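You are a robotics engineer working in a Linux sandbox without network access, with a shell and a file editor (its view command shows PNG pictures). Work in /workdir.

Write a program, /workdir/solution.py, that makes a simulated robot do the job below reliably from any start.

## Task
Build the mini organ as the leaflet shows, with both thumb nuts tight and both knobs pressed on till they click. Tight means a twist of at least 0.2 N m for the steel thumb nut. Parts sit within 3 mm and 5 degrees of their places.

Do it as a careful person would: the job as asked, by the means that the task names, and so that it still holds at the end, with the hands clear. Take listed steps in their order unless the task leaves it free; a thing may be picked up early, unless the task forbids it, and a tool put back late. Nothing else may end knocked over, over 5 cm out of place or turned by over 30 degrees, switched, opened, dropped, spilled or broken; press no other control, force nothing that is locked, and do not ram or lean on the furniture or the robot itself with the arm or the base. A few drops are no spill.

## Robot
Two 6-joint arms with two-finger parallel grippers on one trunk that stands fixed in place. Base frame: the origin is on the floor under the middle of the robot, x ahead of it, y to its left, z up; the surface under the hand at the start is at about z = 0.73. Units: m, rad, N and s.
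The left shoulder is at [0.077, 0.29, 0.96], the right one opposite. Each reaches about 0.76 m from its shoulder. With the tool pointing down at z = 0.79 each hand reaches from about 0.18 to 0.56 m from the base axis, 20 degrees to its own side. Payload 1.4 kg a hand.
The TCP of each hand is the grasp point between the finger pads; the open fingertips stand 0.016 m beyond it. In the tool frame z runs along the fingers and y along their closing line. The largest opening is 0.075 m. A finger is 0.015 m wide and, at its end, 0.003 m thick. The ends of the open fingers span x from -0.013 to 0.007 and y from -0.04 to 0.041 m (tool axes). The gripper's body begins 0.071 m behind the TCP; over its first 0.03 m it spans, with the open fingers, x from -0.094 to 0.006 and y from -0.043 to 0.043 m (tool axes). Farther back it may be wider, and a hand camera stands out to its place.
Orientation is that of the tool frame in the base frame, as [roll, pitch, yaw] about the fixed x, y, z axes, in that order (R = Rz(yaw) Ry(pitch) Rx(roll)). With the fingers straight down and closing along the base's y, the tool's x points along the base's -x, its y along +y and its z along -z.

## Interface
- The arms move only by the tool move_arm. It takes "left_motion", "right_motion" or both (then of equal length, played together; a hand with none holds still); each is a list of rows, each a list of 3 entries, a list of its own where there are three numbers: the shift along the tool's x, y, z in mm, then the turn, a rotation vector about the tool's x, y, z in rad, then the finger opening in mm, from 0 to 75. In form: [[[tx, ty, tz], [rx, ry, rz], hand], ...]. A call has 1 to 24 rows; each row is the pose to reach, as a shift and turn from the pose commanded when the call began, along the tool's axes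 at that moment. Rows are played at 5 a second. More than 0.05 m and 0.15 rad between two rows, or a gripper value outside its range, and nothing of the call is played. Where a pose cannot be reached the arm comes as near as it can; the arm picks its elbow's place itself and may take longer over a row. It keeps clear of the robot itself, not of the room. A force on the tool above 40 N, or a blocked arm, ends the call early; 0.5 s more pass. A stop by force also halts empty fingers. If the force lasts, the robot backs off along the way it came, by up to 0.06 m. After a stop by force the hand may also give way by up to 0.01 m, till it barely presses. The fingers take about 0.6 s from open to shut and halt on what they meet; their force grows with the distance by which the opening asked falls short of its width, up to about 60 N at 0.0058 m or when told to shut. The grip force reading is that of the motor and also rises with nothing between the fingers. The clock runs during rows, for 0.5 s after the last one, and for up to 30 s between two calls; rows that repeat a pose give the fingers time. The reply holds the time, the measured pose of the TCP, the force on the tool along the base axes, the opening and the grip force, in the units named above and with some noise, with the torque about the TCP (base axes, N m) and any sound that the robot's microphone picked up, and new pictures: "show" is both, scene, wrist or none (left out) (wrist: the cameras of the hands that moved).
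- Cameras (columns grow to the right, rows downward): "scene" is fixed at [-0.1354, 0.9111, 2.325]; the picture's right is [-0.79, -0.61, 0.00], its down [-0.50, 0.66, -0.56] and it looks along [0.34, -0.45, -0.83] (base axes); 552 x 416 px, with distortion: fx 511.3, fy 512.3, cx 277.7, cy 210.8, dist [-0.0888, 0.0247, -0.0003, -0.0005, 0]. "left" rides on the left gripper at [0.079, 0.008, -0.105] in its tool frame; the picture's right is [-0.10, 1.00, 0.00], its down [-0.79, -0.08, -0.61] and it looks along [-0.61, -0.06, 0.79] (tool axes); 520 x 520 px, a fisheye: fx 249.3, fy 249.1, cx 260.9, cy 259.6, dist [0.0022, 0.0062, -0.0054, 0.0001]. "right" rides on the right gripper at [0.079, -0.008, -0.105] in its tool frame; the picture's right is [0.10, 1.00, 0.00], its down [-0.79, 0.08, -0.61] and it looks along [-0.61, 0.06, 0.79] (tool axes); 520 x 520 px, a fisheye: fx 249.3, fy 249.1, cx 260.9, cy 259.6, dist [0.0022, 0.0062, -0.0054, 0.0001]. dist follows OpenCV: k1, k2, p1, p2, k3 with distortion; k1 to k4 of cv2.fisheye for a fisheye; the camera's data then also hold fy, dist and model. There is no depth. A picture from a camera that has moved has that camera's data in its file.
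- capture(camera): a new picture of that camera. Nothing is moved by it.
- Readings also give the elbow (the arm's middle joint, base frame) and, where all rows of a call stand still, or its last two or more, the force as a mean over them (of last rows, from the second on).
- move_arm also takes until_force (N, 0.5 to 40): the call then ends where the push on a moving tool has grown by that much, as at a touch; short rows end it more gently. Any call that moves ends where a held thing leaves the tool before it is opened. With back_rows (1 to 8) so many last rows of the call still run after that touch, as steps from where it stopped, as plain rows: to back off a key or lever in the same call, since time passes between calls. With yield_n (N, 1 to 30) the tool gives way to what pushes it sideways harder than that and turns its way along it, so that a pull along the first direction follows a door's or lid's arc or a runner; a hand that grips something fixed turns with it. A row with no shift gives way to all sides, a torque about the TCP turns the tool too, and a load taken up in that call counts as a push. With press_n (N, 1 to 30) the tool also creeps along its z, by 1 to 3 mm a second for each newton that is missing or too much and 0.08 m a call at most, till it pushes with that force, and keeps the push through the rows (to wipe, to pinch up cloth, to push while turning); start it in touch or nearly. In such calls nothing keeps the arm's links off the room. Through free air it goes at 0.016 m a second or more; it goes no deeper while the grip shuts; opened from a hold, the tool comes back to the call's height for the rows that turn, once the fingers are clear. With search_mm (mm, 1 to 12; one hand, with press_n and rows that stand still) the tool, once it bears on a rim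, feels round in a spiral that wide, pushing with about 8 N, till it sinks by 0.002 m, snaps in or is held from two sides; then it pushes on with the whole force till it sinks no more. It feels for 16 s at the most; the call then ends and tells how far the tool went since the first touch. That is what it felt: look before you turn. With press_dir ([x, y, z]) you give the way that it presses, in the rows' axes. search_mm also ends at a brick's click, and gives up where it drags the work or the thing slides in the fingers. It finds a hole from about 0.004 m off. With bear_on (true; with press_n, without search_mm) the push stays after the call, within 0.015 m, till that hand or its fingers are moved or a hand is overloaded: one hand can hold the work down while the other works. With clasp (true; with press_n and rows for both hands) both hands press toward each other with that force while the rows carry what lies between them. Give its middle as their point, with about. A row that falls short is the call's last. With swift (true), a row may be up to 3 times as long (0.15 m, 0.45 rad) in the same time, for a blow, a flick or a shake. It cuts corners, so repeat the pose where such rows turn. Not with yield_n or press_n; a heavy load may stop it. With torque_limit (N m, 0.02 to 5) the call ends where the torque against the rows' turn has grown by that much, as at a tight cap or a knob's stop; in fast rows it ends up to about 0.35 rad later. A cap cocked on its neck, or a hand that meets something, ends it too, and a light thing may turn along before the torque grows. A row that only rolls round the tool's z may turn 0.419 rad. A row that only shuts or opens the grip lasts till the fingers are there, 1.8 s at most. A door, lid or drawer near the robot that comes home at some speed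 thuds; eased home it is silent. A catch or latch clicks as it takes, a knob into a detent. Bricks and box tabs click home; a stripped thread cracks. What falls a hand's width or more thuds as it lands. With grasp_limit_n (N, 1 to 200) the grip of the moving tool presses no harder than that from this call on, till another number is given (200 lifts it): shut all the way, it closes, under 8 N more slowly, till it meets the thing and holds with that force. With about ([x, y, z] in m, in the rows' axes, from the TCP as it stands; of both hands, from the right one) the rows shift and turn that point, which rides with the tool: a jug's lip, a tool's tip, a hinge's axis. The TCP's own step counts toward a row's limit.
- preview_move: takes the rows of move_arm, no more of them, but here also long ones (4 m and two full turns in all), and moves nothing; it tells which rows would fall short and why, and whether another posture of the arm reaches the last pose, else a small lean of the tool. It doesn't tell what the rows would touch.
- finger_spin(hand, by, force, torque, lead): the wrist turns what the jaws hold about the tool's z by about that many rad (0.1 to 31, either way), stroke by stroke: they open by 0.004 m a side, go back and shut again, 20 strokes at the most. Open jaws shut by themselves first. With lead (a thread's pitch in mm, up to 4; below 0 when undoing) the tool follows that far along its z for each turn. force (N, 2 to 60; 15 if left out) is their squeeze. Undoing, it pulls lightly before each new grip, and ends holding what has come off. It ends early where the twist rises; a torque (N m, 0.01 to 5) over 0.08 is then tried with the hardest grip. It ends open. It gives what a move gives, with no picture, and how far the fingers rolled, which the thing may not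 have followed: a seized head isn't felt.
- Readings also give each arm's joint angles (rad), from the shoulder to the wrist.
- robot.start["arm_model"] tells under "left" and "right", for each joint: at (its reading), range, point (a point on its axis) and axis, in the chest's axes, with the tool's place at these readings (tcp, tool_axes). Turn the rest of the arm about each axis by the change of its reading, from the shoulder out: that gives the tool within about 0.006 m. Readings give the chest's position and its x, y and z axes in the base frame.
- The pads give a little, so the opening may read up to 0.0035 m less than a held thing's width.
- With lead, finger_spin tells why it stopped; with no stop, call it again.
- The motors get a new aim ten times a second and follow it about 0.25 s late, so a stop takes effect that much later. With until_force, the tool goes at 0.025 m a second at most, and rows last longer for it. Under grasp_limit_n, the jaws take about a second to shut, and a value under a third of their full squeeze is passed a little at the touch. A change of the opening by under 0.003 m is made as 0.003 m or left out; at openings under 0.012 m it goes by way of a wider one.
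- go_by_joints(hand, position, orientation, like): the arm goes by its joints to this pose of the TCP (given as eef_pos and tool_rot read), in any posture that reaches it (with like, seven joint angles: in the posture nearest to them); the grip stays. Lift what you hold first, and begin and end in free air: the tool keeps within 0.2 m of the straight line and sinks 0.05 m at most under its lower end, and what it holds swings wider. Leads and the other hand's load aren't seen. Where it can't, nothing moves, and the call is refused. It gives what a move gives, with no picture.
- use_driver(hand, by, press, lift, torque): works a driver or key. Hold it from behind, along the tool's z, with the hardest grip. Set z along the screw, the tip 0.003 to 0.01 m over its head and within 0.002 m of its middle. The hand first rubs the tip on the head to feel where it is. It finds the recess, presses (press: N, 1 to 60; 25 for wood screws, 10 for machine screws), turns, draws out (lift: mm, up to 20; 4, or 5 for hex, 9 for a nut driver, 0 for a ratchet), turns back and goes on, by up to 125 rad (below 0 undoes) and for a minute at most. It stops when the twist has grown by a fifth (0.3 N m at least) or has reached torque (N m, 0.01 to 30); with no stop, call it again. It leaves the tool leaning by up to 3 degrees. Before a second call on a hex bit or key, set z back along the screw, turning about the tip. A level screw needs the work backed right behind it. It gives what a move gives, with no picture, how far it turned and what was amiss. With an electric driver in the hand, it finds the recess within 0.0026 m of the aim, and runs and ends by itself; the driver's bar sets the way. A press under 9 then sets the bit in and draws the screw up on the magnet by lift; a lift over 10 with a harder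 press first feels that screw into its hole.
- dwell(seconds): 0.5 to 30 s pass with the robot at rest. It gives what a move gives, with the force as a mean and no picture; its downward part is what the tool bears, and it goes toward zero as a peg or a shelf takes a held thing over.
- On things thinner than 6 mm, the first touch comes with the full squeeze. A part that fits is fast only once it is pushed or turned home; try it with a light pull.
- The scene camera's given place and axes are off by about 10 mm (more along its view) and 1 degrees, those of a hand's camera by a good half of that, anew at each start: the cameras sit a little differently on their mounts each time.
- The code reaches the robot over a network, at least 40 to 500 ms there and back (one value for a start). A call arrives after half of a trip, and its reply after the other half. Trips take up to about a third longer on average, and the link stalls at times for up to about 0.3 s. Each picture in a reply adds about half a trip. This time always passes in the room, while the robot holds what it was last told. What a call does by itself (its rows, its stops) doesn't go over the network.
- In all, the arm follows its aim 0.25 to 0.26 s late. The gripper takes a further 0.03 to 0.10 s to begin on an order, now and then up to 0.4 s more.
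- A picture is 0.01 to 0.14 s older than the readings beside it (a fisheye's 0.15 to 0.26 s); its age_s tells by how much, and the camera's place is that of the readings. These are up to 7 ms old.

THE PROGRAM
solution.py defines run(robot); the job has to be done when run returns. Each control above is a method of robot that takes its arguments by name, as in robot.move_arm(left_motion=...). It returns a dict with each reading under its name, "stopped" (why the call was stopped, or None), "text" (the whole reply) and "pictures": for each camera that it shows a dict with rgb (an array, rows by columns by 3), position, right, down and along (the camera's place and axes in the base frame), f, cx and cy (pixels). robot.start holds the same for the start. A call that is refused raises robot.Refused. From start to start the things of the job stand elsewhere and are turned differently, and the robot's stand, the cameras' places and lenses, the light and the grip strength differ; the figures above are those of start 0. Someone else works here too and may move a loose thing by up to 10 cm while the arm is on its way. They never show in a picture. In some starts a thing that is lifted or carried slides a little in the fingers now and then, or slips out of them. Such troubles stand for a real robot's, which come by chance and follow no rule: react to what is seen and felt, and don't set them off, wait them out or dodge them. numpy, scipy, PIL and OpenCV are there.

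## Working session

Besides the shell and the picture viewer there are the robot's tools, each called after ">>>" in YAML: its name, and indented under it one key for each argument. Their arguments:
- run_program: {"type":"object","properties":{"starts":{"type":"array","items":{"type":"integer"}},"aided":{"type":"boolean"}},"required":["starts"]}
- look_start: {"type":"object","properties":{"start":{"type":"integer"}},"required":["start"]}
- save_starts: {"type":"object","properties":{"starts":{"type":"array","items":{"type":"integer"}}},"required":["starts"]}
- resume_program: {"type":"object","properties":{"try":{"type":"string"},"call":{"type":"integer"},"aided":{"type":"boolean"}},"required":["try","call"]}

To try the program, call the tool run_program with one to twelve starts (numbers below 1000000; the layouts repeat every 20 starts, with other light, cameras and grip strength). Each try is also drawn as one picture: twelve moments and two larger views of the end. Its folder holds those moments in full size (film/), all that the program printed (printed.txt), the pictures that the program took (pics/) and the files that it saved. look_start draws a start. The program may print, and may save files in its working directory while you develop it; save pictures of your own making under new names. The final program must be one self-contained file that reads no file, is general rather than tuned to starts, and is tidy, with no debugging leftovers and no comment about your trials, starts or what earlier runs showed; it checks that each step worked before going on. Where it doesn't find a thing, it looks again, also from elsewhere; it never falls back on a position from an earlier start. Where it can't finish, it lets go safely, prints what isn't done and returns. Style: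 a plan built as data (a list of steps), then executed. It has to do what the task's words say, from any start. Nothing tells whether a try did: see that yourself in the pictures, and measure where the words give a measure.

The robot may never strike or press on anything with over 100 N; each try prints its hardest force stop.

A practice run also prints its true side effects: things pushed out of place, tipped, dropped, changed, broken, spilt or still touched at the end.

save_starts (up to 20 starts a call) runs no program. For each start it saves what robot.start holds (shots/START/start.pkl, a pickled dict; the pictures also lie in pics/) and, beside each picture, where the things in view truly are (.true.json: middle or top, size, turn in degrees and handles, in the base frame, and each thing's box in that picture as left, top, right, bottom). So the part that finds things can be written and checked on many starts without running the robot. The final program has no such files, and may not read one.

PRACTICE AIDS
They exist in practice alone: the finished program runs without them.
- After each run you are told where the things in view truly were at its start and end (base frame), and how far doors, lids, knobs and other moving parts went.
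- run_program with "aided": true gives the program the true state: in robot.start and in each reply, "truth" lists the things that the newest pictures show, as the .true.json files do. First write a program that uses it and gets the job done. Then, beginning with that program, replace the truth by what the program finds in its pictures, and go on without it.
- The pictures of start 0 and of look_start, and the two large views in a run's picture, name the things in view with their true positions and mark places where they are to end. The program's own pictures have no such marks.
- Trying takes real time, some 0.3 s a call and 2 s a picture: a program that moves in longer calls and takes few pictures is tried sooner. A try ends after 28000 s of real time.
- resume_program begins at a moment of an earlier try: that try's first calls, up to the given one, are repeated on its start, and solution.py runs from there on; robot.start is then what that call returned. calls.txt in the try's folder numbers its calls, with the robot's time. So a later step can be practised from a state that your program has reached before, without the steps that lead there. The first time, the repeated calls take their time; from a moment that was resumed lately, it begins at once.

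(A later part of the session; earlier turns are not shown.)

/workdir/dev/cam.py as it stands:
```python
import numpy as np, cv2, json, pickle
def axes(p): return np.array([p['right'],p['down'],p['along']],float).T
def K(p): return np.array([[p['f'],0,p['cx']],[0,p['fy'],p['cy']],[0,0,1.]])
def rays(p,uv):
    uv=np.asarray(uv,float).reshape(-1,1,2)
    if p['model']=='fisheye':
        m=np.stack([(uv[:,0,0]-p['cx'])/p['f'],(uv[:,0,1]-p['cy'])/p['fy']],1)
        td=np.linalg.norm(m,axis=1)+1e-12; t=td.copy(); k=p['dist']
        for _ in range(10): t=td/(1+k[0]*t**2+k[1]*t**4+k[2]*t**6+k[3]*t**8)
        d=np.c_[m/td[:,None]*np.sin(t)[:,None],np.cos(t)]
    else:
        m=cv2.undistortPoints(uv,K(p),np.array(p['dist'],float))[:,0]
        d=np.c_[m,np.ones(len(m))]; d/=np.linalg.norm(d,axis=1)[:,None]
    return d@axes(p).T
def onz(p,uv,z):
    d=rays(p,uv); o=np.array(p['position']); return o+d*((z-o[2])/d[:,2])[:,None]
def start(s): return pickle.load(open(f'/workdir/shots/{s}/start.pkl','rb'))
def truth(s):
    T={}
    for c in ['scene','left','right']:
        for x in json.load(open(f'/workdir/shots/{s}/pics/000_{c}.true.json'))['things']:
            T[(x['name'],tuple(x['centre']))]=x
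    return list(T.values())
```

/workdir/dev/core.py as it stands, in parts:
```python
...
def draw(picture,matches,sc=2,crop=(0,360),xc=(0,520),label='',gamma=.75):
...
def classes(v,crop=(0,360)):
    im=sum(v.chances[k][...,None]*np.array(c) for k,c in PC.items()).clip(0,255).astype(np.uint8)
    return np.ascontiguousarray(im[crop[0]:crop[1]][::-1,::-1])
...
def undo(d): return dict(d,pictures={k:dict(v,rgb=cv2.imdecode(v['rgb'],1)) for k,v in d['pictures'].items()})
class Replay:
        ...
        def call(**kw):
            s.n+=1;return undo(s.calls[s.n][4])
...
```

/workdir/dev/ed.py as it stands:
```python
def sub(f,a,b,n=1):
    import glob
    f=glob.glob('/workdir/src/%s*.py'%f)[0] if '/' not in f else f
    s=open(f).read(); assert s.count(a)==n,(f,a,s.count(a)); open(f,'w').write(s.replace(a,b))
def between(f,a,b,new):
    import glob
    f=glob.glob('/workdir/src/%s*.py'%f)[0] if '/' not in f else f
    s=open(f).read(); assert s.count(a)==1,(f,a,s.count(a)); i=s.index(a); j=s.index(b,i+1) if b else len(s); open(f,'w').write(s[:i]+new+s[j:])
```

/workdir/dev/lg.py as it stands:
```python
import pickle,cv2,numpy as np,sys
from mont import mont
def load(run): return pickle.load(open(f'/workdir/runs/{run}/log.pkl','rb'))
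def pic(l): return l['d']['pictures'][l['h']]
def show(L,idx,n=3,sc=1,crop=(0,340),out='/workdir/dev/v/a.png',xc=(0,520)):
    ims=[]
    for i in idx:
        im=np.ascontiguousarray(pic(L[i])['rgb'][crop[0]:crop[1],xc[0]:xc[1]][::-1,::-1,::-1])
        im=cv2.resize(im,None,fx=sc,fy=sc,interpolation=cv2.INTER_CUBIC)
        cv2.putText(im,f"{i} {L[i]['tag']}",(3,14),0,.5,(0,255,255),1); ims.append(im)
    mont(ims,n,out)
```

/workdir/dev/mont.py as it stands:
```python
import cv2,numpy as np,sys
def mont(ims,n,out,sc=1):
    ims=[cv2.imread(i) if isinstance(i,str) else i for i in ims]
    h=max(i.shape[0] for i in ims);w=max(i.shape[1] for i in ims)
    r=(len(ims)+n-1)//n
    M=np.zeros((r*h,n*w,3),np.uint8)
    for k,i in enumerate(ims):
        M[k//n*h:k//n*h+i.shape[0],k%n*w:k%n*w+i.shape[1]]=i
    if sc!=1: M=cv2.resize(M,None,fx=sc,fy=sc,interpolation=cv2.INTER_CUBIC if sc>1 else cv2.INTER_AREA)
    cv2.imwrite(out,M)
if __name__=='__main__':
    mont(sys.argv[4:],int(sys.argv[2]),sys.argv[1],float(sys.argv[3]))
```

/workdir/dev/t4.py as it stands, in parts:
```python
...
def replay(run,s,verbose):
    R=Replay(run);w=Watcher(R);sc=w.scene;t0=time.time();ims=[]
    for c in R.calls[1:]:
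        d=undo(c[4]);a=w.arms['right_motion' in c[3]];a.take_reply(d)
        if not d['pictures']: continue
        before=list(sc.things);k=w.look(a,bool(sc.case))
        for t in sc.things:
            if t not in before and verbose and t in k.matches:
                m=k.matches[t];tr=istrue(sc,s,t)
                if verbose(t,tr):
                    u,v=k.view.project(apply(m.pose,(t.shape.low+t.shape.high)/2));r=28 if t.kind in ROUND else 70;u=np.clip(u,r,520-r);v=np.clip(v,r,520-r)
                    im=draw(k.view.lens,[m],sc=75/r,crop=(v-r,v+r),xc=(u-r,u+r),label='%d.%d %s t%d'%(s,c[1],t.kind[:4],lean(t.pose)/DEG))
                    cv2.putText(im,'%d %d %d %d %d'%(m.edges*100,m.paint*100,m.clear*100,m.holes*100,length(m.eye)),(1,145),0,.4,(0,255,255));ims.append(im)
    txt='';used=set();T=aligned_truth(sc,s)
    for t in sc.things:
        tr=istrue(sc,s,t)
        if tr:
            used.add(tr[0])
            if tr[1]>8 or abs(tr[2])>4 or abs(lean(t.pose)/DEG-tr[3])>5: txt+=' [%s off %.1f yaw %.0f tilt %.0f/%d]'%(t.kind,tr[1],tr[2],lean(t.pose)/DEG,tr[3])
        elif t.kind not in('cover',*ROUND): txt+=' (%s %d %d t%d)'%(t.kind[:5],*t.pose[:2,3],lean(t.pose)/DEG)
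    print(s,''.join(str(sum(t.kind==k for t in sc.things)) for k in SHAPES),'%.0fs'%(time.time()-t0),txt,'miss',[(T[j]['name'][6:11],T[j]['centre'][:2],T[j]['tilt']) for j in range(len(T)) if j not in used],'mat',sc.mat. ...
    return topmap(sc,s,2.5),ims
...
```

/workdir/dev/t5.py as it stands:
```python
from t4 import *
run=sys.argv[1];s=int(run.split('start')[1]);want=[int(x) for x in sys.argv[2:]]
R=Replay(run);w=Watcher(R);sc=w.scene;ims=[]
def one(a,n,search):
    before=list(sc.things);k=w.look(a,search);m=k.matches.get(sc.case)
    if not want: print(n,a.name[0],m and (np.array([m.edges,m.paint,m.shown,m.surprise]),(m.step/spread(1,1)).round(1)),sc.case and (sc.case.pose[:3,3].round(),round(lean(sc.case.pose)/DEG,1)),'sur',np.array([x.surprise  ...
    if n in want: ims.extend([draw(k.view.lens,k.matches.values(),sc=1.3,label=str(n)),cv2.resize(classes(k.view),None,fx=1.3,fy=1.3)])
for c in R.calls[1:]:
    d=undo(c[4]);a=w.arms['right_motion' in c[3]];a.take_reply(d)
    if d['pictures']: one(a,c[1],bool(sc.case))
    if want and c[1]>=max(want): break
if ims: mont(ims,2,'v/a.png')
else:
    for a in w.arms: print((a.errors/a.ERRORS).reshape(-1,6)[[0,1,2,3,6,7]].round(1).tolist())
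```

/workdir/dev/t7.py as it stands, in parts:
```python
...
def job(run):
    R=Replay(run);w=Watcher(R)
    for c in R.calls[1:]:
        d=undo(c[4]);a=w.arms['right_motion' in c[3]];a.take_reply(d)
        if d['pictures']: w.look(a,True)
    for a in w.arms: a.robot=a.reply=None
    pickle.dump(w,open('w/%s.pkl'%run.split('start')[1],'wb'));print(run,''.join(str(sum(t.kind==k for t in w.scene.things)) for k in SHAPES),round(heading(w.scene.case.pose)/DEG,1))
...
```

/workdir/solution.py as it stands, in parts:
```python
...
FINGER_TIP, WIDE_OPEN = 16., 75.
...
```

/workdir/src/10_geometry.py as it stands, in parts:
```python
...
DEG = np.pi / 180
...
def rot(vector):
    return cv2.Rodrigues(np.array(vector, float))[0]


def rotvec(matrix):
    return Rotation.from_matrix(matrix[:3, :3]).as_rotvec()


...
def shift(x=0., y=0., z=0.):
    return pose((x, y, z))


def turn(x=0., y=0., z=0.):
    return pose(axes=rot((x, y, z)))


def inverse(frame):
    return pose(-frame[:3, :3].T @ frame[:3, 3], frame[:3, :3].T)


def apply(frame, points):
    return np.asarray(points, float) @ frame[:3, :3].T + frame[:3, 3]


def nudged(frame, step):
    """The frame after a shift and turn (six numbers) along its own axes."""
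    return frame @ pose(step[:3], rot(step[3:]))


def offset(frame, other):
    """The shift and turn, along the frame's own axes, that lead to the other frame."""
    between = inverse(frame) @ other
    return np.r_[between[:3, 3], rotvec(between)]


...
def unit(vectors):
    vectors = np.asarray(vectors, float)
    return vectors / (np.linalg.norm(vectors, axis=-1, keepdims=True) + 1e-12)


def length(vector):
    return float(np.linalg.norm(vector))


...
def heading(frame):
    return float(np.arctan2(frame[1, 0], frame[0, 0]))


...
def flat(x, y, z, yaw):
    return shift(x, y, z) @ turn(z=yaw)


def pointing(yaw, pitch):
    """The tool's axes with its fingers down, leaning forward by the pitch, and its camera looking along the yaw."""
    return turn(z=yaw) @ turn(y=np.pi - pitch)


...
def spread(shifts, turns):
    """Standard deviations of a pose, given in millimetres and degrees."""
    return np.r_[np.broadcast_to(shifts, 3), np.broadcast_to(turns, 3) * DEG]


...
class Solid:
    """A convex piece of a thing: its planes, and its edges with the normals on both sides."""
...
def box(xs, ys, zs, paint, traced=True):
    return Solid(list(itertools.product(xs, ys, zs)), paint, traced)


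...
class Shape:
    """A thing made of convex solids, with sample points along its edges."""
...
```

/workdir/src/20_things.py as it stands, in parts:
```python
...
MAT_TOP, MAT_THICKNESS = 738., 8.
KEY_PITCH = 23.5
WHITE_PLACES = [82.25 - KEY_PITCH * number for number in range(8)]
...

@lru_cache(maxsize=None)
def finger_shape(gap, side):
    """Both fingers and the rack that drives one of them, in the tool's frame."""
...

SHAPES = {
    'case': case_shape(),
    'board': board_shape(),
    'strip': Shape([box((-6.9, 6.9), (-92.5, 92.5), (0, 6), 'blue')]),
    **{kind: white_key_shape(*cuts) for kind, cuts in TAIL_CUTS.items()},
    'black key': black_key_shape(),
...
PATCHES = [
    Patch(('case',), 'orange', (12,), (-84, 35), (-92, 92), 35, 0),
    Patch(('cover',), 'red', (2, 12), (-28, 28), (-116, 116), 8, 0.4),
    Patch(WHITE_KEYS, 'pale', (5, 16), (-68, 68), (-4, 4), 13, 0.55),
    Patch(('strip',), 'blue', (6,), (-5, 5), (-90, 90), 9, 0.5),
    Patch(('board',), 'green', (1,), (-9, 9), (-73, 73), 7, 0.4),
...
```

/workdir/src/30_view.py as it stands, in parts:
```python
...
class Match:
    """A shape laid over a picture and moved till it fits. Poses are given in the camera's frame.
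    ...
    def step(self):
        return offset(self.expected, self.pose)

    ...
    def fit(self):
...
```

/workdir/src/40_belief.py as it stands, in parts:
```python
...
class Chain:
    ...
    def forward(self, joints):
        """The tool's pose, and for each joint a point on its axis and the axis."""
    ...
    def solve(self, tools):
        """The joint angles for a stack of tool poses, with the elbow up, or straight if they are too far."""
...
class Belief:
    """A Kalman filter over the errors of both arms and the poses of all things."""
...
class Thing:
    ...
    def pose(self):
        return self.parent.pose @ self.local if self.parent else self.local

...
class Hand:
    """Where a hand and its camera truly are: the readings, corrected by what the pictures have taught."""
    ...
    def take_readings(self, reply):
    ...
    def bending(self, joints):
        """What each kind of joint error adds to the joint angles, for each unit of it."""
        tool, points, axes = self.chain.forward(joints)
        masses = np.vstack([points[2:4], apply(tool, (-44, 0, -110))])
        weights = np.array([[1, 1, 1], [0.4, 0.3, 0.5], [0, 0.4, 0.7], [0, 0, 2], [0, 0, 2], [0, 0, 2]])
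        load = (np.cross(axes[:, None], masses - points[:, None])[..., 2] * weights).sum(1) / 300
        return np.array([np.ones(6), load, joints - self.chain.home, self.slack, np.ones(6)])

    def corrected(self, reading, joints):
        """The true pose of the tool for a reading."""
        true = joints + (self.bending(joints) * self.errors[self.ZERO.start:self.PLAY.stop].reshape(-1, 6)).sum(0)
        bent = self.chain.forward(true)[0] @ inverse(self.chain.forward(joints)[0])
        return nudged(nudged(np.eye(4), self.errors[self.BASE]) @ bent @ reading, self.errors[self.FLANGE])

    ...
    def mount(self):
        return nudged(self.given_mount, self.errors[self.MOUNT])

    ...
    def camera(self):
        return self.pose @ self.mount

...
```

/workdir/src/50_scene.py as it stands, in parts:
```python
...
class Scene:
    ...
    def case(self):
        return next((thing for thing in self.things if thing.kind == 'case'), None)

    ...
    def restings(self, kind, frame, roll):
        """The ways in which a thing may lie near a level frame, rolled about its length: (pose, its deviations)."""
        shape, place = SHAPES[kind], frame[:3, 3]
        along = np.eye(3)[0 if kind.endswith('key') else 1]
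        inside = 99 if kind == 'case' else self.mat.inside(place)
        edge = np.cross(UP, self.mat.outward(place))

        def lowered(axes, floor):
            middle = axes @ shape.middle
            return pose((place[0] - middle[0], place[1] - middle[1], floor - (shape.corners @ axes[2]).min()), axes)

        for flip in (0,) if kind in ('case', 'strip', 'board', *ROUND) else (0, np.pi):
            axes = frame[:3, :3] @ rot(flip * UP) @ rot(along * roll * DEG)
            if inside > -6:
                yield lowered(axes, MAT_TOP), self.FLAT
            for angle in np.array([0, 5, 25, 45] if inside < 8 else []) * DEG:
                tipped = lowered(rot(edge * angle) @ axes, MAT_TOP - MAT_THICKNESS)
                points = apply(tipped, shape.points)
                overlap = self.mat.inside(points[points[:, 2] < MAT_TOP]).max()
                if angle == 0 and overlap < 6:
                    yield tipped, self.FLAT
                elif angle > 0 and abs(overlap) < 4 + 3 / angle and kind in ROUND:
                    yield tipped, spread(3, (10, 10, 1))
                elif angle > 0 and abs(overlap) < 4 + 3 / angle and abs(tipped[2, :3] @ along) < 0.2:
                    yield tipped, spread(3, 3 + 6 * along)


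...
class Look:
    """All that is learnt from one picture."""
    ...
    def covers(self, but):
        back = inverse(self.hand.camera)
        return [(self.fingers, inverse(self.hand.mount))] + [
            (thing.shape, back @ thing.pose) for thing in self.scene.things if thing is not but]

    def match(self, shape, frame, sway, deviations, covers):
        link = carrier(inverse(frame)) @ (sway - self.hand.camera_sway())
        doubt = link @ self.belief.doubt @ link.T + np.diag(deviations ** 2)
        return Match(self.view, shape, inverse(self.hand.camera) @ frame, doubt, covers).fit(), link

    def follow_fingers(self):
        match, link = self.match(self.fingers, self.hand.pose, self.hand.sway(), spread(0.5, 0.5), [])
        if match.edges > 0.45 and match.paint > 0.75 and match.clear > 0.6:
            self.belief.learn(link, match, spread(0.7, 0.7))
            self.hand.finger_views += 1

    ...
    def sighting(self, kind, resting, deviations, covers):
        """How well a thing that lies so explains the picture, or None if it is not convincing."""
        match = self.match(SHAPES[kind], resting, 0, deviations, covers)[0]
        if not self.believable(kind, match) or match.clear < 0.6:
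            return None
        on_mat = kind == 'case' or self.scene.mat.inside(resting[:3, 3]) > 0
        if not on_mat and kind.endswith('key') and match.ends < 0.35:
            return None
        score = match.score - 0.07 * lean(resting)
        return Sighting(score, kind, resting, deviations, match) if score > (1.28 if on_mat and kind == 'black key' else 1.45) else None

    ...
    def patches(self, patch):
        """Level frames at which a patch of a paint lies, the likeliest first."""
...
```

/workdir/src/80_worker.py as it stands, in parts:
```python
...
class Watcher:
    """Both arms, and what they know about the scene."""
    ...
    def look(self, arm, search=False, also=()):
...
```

```bash
cd /workdir; cat > src/60_motion.py <<'EOF'
# ---------------------------------------------------------------- moving an arm

WIDE_OPEN = 75.
TRAVEL_HEIGHT = MAT_TOP + 122
CHEST_FRONT, CHEST_TOP = 150., 840.


class Stuck(Exception):
    """Something that was tried has not worked."""


class Arm(Hand):
    """A hand that can be moved. Goals are true poses of the tool; commands are what the robot is told.

    Each joint rests short of its command by a droop that changes slowly, by its friction and by what it pushes.
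    """

    FRICTION = np.array([2.6, 5.9, 3., 2.5, 2., 2.8]) / 1000
    STIFFNESS = np.array([80, 80, 80, 10, 10, 10]) * 1000.
    MOST_ROWS = 22
    CORNERS = np.array([*itertools.product((-95, 7), (-48, 48), (-60, -150), [1]), (0, 30, 16, 1), (0, -30, 16, 1)])

    def __init__(self, robot, belief, name):
        super().__init__(belief, robot.start, name)
        self.robot, self.reply = robot, robot.start
        self.command, self.opening = self.reading, WIDE_OPEN
        self.droop, self.trail = np.zeros(6), np.zeros(6)

    def strain(self, tools):
        """How awkward each of a stack of tool poses is; endless where it cannot be taken."""
        tools = np.reshape(tools, (-1, 4, 4))
        joints = self.chain.solve(shift(*-self.errors[:3]) @ tools) - self.joint_errors(self.chain.home)
        spare = np.minimum(joints - self.chain.limits[:, 0], self.chain.limits[:, 1] - joints).min(1) - 0.04
        bent = joints[:, 2] - 0.58
        corners = tools @ np.c_[self.mount[:, 3], self.CORNERS.T]
        off_chest = np.hypot((corners[:, 0] - CHEST_FRONT).clip(0), (corners[:, 2] - CHEST_TOP).clip(0))
        own_side = tools[:, 1, 3] * self.side + 220
        margins = np.array([spare / 0.15, bent / 0.4, (off_chest[:, 0] - 36) / 25, (off_chest.min(1) - 16) / 25, own_side / 100])
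        return np.where((margins > 0).all(0), 3 * ((1 - margins).clip(0) ** 2).sum(0), np.inf)

    def joints_for(self, tool):
        """The joint readings at which the tool truly has a pose."""
        reading = tool @ inverse(self.pose) @ self.reading
        for _ in range(4):
            reading = reading @ inverse(self.corrected(reading, self.chain.solve(reading)[0])) @ tool
        return self.chain.solve(reading)[0]

    def trailing(self, trail, change):
        """How far friction keeps the joints behind their command, once that has changed by so much."""
        full = self.FRICTION * np.sign(change)
        return full + (trail - full) * np.exp(-abs(change) / (1.5 * self.FRICTION))

    def yielding(self, joints, push):
        """How far the joints give while the fingertips push with a force."""
        tool, points, axes = self.chain.forward(joints)
        return np.cross(axes, apply(tool, (0, 0, FINGER_TIP - 5)) - points) @ push / self.STIFFNESS

    def take_reply(self, reply):
        """Takes in the readings, and tells whether the call ran to its end."""
        self.reply = reply
        self.take_readings(reply)
        if reply['stopped'] or 'as far as' in reply['text']:
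            self.command, self.droop, self.trail = self.reading, np.zeros(6), np.zeros(6)
            return False
        return True

    def play(self, commands, touching=False, **options):
        """Sends one call of rows. Unless the hand may touch something, the droop is learnt from it."""
        steps = [offset(self.command, command) for command in commands]
        told = self.chain.solve([self.command] + commands)
        rows = [[step[:3].tolist(), step[3:].tolist(), float(self.opening)] for step in steps]
        reply = self.robot.move_arm(**{self.name + '_motion': rows}, **options)
        self.command = pose(commands[-1][:3, 3], rot(rotvec(commands[-1])))
        if not self.take_reply(reply):
            return False
        for change in np.diff(told, axis=0):
            self.trail = self.trailing(self.trail, change)
        if not touching:
            surplus = told[-1] - self.chain.solve(self.reading)[0] - self.trail - self.droop
            self.droop = (self.droop + min(0.4 + length(told[-1] - told[0]), 0.8) * surplus).clip(-0.04, 0.04)
        return True

    def legs(self, start, end, pace):
        """Eased rows from one command to another, in pieces that fit into a call."""
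        first, last = self.chain.solve([start, end])
        wrist = apply(inverse(self.chain.tool), self.chain.centre)
        errors = [offset(self.chain.forward(joints)[0], frame) for joints, frame in ((first, start), (last, end))]

        def between(share):
            frame = nudged(self.chain.forward(first + share * (last - first))[0], errors[0] + share * (errors[1] - errors[0]))
            straight = start + share * (end - start)
            return shift(*apply(straight - frame, wrist)[:2], (straight - frame)[2, 3]) @ frame

        swing = 8 * max(length(offset(between(n / 8), between((n + 1) / 8))[3:]) for n in range(8))
        needed = np.pi / 2 * max(length((end - start)[:3, 3]) / pace, swing / 0.14)
        count = max(needed, min(1 + 3 * np.sqrt(needed), 10))
        pieces = int(np.ceil(count / self.MOST_ROWS))
        eased = (1 - np.cos(np.linspace(0, np.pi, int(np.ceil(count / pieces)) + 1)[1:])) / 2
        return [[between((piece + share) / pieces) for share in eased] for piece in range(pieces)]

    def go(self, *tools, push=(0, 0, 0), pace=40., touching=False, **options):
        """Goes through the poses, coming to rest at each, and tells whether nothing stopped it."""
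        touching = touching or any(push)
        start, trail, rows = self.command, self.trail, []
        for tool in tools:
            wanted, told = self.joints_for(tool), self.chain.solve(start)[0]
            aim = joints = wanted + self.droop + self.yielding(wanted, push)
            for _ in range(8):
                joints = aim + self.trailing(trail, joints - told if joints is not aim else np.zeros(6))
            end = self.chain.forward(joints.clip(*(self.chain.limits + (0.02, -0.02)).T))[0]
            for leg in self.legs(start, end, pace):
                if len(rows + leg) > self.MOST_ROWS:
                    if not self.play(rows, touching):
                        return False
                    rows = []
                rows += leg
            start, trail = end, self.trailing(trail, joints - told)
        return self.play(rows + rows[-1:], touching, **options)

    def travel(self, tool, **options):
        """Goes to a pose by way of the free air over the table."""
        far = length((tool - self.pose)[:2, 3]) > 25 or length(offset(self.pose, tool)[3:]) > 0.2
        above = [shift(z=TRAVEL_HEIGHT - end[2, 3]) @ end for end in (self.pose, tool) if far and end[2, 3] < TRAVEL_HEIGHT - 12]
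        return self.go(*above, tool, **options)

    def rise(self, **options):
        return self.go(shift(z=max(TRAVEL_HEIGHT - self.pose[2, 3], 10)) @ self.pose, **options)

    def miss(self, tool):
        """Where the fingertips are, from where a pose of the tool would have them."""
        return apply(self.pose - tool, (0, 0, FINGER_TIP))

    def set_fingers(self, opening, **options):
        self.opening = min(opening, WIDE_OPEN)
        return self.play([self.command], touching=True, **options)

    def spin(self, **options):
        """Turns what is between the fingers, stroke by stroke."""
        self.take_reply(self.robot.finger_spin(hand=self.name, **options))
        self.command, self.opening = self.chain.forward(self.chain.solve(self.reading)[0] + self.droop)[0], self.gap

    def picture(self):
        """The picture that came with the last move, or else a new one."""
        pictures, self.reply = self.reply.get('pictures') or {}, dict(self.reply, pictures=None)
        return pictures.get(self.name) or self.robot.capture(camera=self.name)['pictures'][self.name]

    def viewpoint(self, place, yaw):
        """A pose from which the camera looks down on a place, as nearly along the yaw as is easy."""
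        options = list(itertools.product(range(-120, 241, 40), range(-20, 41, 10), range(-90, 91, 30)))
        tools = np.array([flat(*place[:2], MAT_TOP + 140 + max(pitch, 0), yaw + aside * DEG) @ shift(-back) @ pointing(0, pitch * DEG)
                          for back, pitch, aside in options])
        costs = self.strain(tools) + abs(np.array(options)) @ (1 / 100, 1 / 60, 1 / 60)
        sights = unit(np.einsum('nji,nj->ni', (tools @ self.mount)[:, :3, :3], (*place[:2], MAT_TOP) - (tools @ self.mount)[:, :3, 3]))
        costs += 10 * (0.8 - sights[:, 2]).clip(0)
        return tools[costs.argmin()] if np.isfinite(costs.min()) else None

    def park(self):
        rest = shift(270, self.side * 400, MAT_TOP + 200) @ pointing(self.side * 0.3, 0.15)
        if length((rest - self.pose)[:3, 3]) > 30:
            self.travel(rest)


EOF
cd dev; python - <<'EOF'
from ed import *
sub('60','''            aim = joints = wanted + self.droop + self.yielding(wanted, push)
            for _ in range(8):
                joints = aim + self.trailing(trail, joints - told if joints is not aim else np.zeros(6))
''','''            aim, joints = wanted + self.droop + self.yielding(wanted, push), told
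            for _ in range(8):
                joints = aim + self.trailing(trail, joints - told)
''')
sub('40','''    def corrected(self, reading, joints):
        """The true pose of the tool for a reading."""
        true = joints + (self.bending(joints) * self.errors[self.ZERO.start:self.PLAY.stop].reshape(-1, 6)).sum(0)
        bent = self.chain.forward(true)[0] @''','''    def joint_errors(self, joints):
        return (self.bending(joints) * self.errors[self.ZERO.start:self.PLAY.stop].reshape(-1, 6)).sum(0)

    def corrected(self, reading, joints):
        """The true pose of the tool for a reading."""
        bent = self.chain.forward(joints + self.joint_errors(joints))[0] @''')
between('20','@lru_cache(maxsize=None)\ndef finger_shape','SHAPES = {','''def finger_solids(gap, tip):
    """Both fingers in the tool's frame, from levels of z, the range of x and the range of y beyond the gap."""
    levels = ((tip, 6.5, -5.6, -0.1, 2.65), (-12.5, 6, -28.4, 0.7, 7.4), (-53, 6.1, -66.4, 3.45, 23.8), (-62.3, 6.1, -66.4, 3.45, 23.8))
    return [Solid([(x, sign * (gap / 2 + y), level[0]) for level in pair for x in level[1:3] for y in level[3:]], 'finger')
            for sign in (1, -1) for pair in zip(levels, levels[1:])]


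@lru_cache(maxsize=None)
def finger_shape(gap, side):
    """What a hand's camera sees of that hand: the fingers and the rack that drives one of them."""
    return Shape(finger_solids(gap, 13) + [box((-30, 6.1), (side * (gap / 2 - 33.5), side * (gap / 2 + 24)), (-74, -63), None, False),
                                           box((-70, -22), (-46, 46), (-103, -63), None, False)], 2.)


@lru_cache(maxsize=None)
def gripper_shape(gap):
    """All of a hand that could run into something: fingers, body and camera."""
    return Shape(finger_solids(gap, FINGER_TIP) + [box((-95, 7), (-50, 50), (-150, -63), None),
                                                   box((58, 100), (-28, 28), (-128, -88), None)], 4.)


''')
sub('20','KEY_PITCH = 23.5','FINGER_TIP = 16.\nKEY_PITCH = 23.5')
EOF
python t5.py 008_start3 | cut -c1-200
```

```text
2 l None None sur [] - []
3 l None None sur [] - []
4 l None None sur [] - []
5 l None None sur [] - []
6 l None None sur [] - []
7 l None None sur [] - []
9 r (array([0.64, 0.83, 0.87, 3.3 ]), array([  9.1, -10.3,   7.7,   1.1,  -2.5,   5.5])) (array([533., -18., 738.]), 0.0) sur [] - []
10 r (array([0.7 , 0.78, 0.75, 1.03]), array([ 1.2, -3.1,  0. ,  0. , -0.2, -0.2])) (array([532., -18., 738.]), 0.0) sur [0.9 0.7 1.  0.8] - []
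11 r (array([0.65, 0.79, 0.79, 2.02]), array([-4.4, -3.3, -2.8, -0.1,  0.2, -0. ])) (array([533., -20., 738.]), 0.1) sur [1.4 0.6 1.7 1. ] - []
12 r None (array([535., -19., 738.]), 0.1) sur [1.2 0.7 2.6 1.2] - []
13 r None (array([535., -19., 738.]), 0.1) sur [0.9] - []
14 r (array([0.71, 0.78, 1.  , 1.49]), array([ 1. , -1.3, -1.4, -0.1,  0.1, -0. ])) (array([535., -19., 738.]), 0.2) sur [1.3 1.2 1.5 1.6] - []
[[0.0, 0.0, 0.0, 0.0, 0.0, 0.0], [0.0, 0.0, 0.0, 0.0, 0.0, 0.0], [0.0, 0.0, 0.0, 0.0, 0.0, 0.0], [0.0, 0.0, 0.0, 0.0, 0.0, 0.0], [0.0, 0.0, 0.0, 0.0, 0.0, 0.0], [-0.3, -1.4, -1.3, 0.9, -1.0, 0.3]]
[[1.3, 0.2, -0.8, -0.0, -0.8, 0.8], [0.6, 0.6, 0.1, 0.9, -0.5, 0.2], [0.0, -0.3, -0.6, -0.5, 0.1, 0.0], [-0.5, 0.0, -0.2, 0.1, 0.1, 0.2], [0.1, -0.1, -0.1, -0.2, -0.2, 0.1], [-0.5, 0.1, 0.4, -0.7, -0.
```

```bash
cd /workdir/dev; cat > t8.py <<'EOF'
from core import *
R=Replay('008_start3');w=Watcher(R);a=w.arms[0];ims=[]
for c in R.calls[1:3]:
    d=undo(c[4]);a=w.arms['right_motion' in c[3]];a.take_reply(d)
k=Look(w.scene,a,a.picture());k.follow_fingers()
for frame in itertools.islice(k.patches(PATCHES[0]),1):
    print(frame[:3,3],heading(frame)/DEG);ms=[]
    for yaw in range(0,360,15):
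        f=frame@turn(z=yaw*DEG)@shift(-np.mean(PATCHES[0].xs))
        for rest,dev in w.scene.restings('case',f,0): ms.append(k.match(SHAPES['case'],rest,0,dev,k.covers(None))[0])
    ms.sort(key=lambda m:-m.score)
    for m in ms[:3]: print(m.edges,m.paint,m.clear,m.shown,m.surprise,m.step/spread(1,1));ims.append(draw(k.view.lens,[m],sc=1.3))
ims.append(cv2.resize(classes(k.view),None,fx=1.3,fy=1.3));mont(ims,2,'v/a.png')
EOF
python t8.py
```

```text
[531.   -65.16 738.  ] 10.0
0.3293937597349379 0.67590624 0.6763384892390325 0.7855822550831792 3.4120117452892043 [-3.68  7.29 13.64 -0.   -1.05 -6.47]
0.3098002950131786 0.60893905 0.5873566639574268 0.7894736842105263 2.9063231399224856 [-3.63 10.13  6.05 -0.88  0.49  8.02]
0.23486899291352692 0.6064913 0.6342616747784359 0.8085501858736059 3.5107597009633733 [  5.38  -2.16   9.84   0.08  -2.08 -13.41]
```

View /workdir/dev/v/a.png

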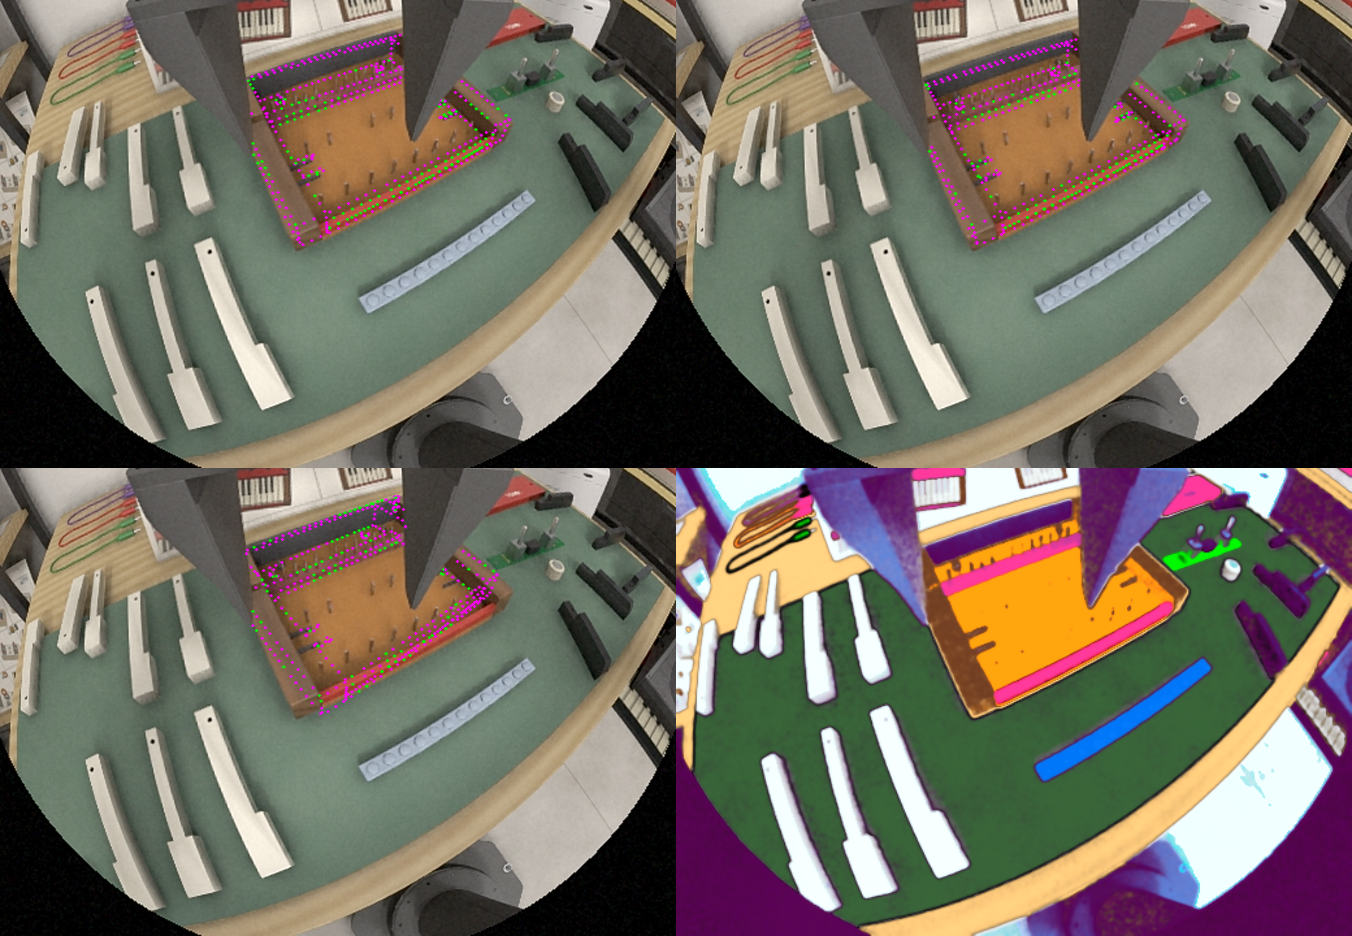

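```bash
cd /workdir/dev; cat > t8.py <<'EOF'
from core import *
E=Hand.ERRORS.copy();Hand.ERRORS=E*2.;Hand.ERRORS[24:36]=E[24:36]
_o=Belief.observe
Belief.observe=lambda s,l,u,d:_o(s,l,u,d*float(sys.argv[2]))
R=Replay(sys.argv[1]);w=Watcher(R);sc=w.scene
for c in R.calls[1:]:
    d=undo(c[4]);a=w.arms['right_motion' in c[3]];a.take_reply(d)
    if d['pictures']:
        k=w.look(a,True);m=k.matches.get(sc.case);print(c[1],a.name[0],m and np.array([m.edges,m.paint,m.surprise]),(a.pose-a.reading)[:3,3],offset(a.reading,a.pose)[3:]/DEG,a.joints)
for a in w.arms: print((a.errors/E).reshape(-1,6)[[0,1,2,3,6,7]].round(1).tolist(),offset(a.chain.tool,a.corrected(a.chain.tool,a.chain.home)))
print(sc.case.pose[:3,3],heading(sc.case.pose)/DEG)
EOF
python t8.py 008_start3 3
```

```text
2 l None [-0.  0. -0.] [-0.  0. -0.] [0.61 0.77 1.1  1.09 1.62 0.26]
3 l None [0. 0. 0.] [0. 0. 0.] [ 0.59  0.59  1.45  0.96  1.58 -0.67]
4 l None [0. 0. 0.] [-0. -0. -0.] [0.17 0.54 1.54 0.94 1.6  0.12]
5 l None [ 0. -0. -0.] [-0. -0. -0.] [-0.28  0.58  1.47  0.96  1.59  0.55]
6 l None [ 0. -0.  0.] [-0. -0.  0.] [-0.12  0.98  0.71  0.98  1.59  0.02]
7 l None [0. 0. 0.] [-0.  0.  0.] [ 0.13  0.98  0.65  1.03  1.45 -0.4 ]
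9 r [0.64 0.82 3.5 ] [-0.26 -3.47 -2.71] [0.46 2.57 0.15] [0.55 0.79 1.09 1.03 1.62 0.27]
10 r [0.7  0.78 0.94] [-4.55 -3.07 -0.3 ] [-2.14  2.17 -0.28] [ 0.5   0.61  1.44  1.04  1.57 -0.68]
11 r [0.66 0.8  1.6 ] [-2.19  2.95  1.38] [-0.4   2.55 -0.31] [0.08 0.54 1.55 0.99 1.57 0.11]
12 r None [1.58 9.18 0.98] [ 0.34  2.68 -0.27] [-0.35  0.57  1.5   1.01  1.58  0.55]
13 r None [-0.4   8.3  -5.48] [-1.42  3.02  0.05] [-0.21  0.96  0.73  1.04  1.58  0.  ]
14 r [0.72 0.79 1.39] [-2.58  3.1  -4.07] [-2.18  2.26  0.48] [ 0.04  0.96  0.75  1.06  1.44 -0.42]
[[0.0, 0.0, 0.0, 0.0, 0.0, 0.0], [0.0, 0.0, 0.0, 0.0, 0.0, 0.0], [0.0, 0.0, 0.0, 0.0, 0.0, 0.0], [0.0, 0.0, 0.0, 0.0, 0.0, 0.0], [0.0, 0.0, 0.0, 0.0, 0.0, 0.0], [-0.1, -1.3, -1.3, 1.4, -1.6, 0.8]] [ 0.  0.  0. -0. -0.  0.]
[[1.5, -0.8, -1.5, 0.5, -1.5, 1.0], [0.9, 1.7, -0.0, 0.9, -0.3, 0.2], [0.0, -0.6, -0.4, -0.2, 0.2, 0.0], [-0.3, -0.1, -0.2, -0.0, 0.2, 0.7], [0.6, 0.1, -1.4, -0.9, -0.7, 0.2], [-0.5, -0.0, 0.5, -0.7, -0.9, 0.4]] [ 1.38 -2.   -1.66  0.01  0.04  0.  ]
[531.16 -21.71 737.59] 0.7043312960010895
```

```bash
cd /workdir/dev; cat > t8.py <<'EOF'
from core import *
for s in (3,2,11):
    R=Replay('008_start%d'%s)
    for h in('left','right'): print(s,{k:v for k,v in R.start['pictures'][h].items() if k in('f','fy','cx','cy','dist')})
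R=Replay('008_start3');w=Watcher(R);a=w.arms[0];ims=[]
for c in R.calls[1:3]:
    d=undo(c[4]);a=w.arms['right_motion' in c[3]];a.take_reply(d)
k=Look(w.scene,a,a.picture());k.follow_fingers()
f=inverse(a.camera)@flat(545,-55,750,0)
for i in range(6):
    m=Match(k.view,SHAPES['case'],f,np.diag(spread(12,3)**2),k.covers(None)).fit();f=m.pose;print(m.edges,m.paint,offset(flat(535,-27,738,0),a.camera@f)/spread(1,1))
print(offset(a.pose,flat(535,-27,738,0)@inverse(f)@inverse(a.mount))/spread(1,1))
EOF
python t8.py
```

```text
3 {'f': 249.3, 'cx': 260.9, 'cy': 259.6, 'fy': 249.1, 'dist': array([ 0.  ,  0.01, -0.01,  0.  ])}
3 {'f': 249.3, 'cx': 260.9, 'cy': 259.6, 'fy': 249.1, 'dist': array([ 0.  ,  0.01, -0.01,  0.  ])}
2 {'f': 249.3, 'cx': 260.9, 'cy': 259.6, 'fy': 249.1, 'dist': array([ 0.  ,  0.01, -0.01,  0.  ])}
2 {'f': 249.3, 'cx': 260.9, 'cy': 259.6, 'fy': 249.1, 'dist': array([ 0.  ,  0.01, -0.01,  0.  ])}
11 {'f': 249.3, 'cx': 260.9, 'cy': 259.6, 'fy': 249.1, 'dist': array([ 0.  ,  0.01, -0.01,  0.  ])}
11 {'f': 249.3, 'cx': 260.9, 'cy': 259.6, 'fy': 249.1, 'dist': array([ 0.  ,  0.01, -0.01,  0.  ])}
0.7104376728054885 0.82384014 [ 12.94 -26.5   16.15  -3.99  -5.43   1.42]
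0.7091449286143989 0.81349075 [ 13.05 -26.56  16.06  -4.08  -5.49   1.38]
0.6912737112500588 0.82334596 [ 13.05 -26.54  16.06  -4.07  -5.5    1.37]
0.7052997749014404 0.82901293 [ 13.08 -26.58  16.01  -4.07  -5.51   1.37]
0.7053378997563123 0.82201487 [ 13.05 -26.55  16.07  -4.04  -5.48   1.37]
0.688684573408857 0.81308395 [ 13.04 -26.54  16.06  -4.04  -5.49   1.37]
[ 3.62 18.81 -1.15 -1.65  6.53  1.7 ]
```

```bash
cd /workdir/dev; python - <<'EOF'
from ed import *
sub('50','''        doubt = link @ self.belief.doubt @ link.T + np.diag(deviations ** 2)
        return''','''        doubt = link @ self.belief.doubt @ link.T + np.diag(deviations ** 2)
        if shape is SHAPES['case']:
            doubt = 2 * doubt + np.diag(doubt.diagonal())
        return''')
sub('50','''                yield lowered(axes, MAT_TOP), self.FLAT
''','''                yield lowered(axes, MAT_TOP), self.FLAT * ((2.5, 2.5, 1, 1, 1, 1) if kind == 'case' else 1)
''')
sub('50','''        if not on_mat and kind.endswith('key') and match.ends < 0.35:''','''        if not on_mat and kind.endswith('key') and match.ends < 0.35 or kind == 'nut' and match.holes < 0.3:''')
EOF
time python t4.py "t.kind in ROUND" 008_start\*
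```

```text
1 11123215122 13s  miss [] mat [438. 179.]
0 11123225122 17s  (high  190 363 t45) miss [] mat [436. 178.]
10 11123225122 15s  (E/B k 336 -506 t118) miss [] mat [439. 177.]
11 11123215122 14s  miss [] mat [438. 178.]
12 11123215122 9s  miss [] mat [437. 178.]
14 11123215122 15s  miss [] mat [438. 178.]
15 11123215122 14s  miss [] mat [436. 176.]
18 11122216122 11s  (black 288 -139 t73) miss [('white', [0.427, 0.538], 90)] mat [177. 439.]
19 11123215112 14s  miss [] mat [438. 179.]
2 11123225122 12s  (high  274 -323 t14) miss [] mat [438. 176.]
3 11123225122 13s  [C/F key off 11.3 yaw 0 tilt 1/0] [high C key off 5.6 yaw -1 tilt 12/6] [black key off 0.7 yaw -180 tilt 0/0] (high  274 -339 t18) miss [] mat [438. 180.]
8 11123215121 13s  miss [] mat [178. 438.]
real	1m23.186s
user	2m39.528s
sys	0m0.597s
```

View /workdir/dev/v/a.png

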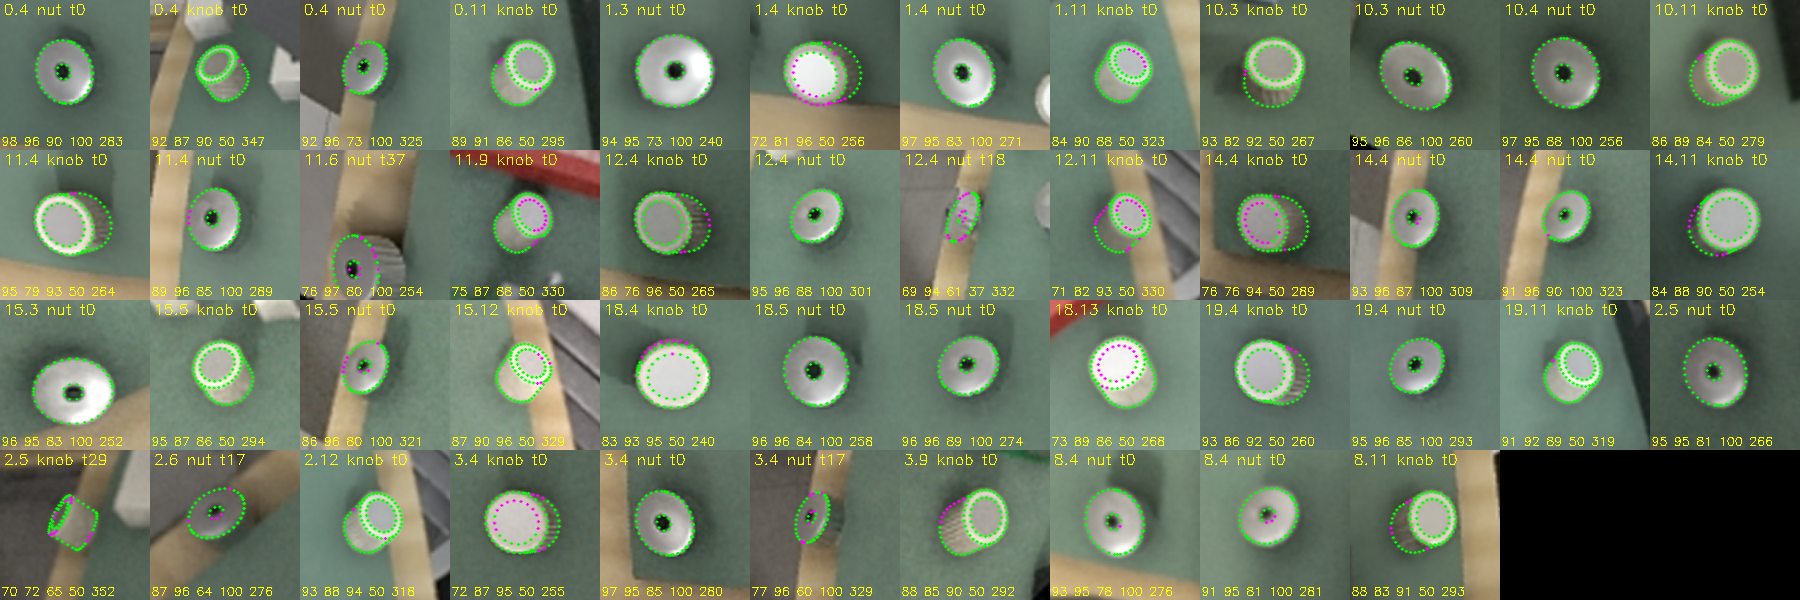

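```bash
cd /workdir/dev; sed -i "s/m.holes\*100,length(m.eye))/m.holes*100,m.ends*100 if t.kind.endswith('key') else length(m.eye))/" t4.py; python t4.py "t.kind.endswith('key') and (tr is None or lean(t.pose)>.03 or t.pose[2,3]<735)" 008_start{0,10,18,2,3,14,19,15} | cut -c1-20
```

```text
0 11123225122 16s  (
10 11123225122 18s  
18 11122216122 12s  
2 11123225122 12s  (
3 11123225122 15s  [
14 11123215122 14s  
15 11123215122 14s  
19 11123215112 15s  
```

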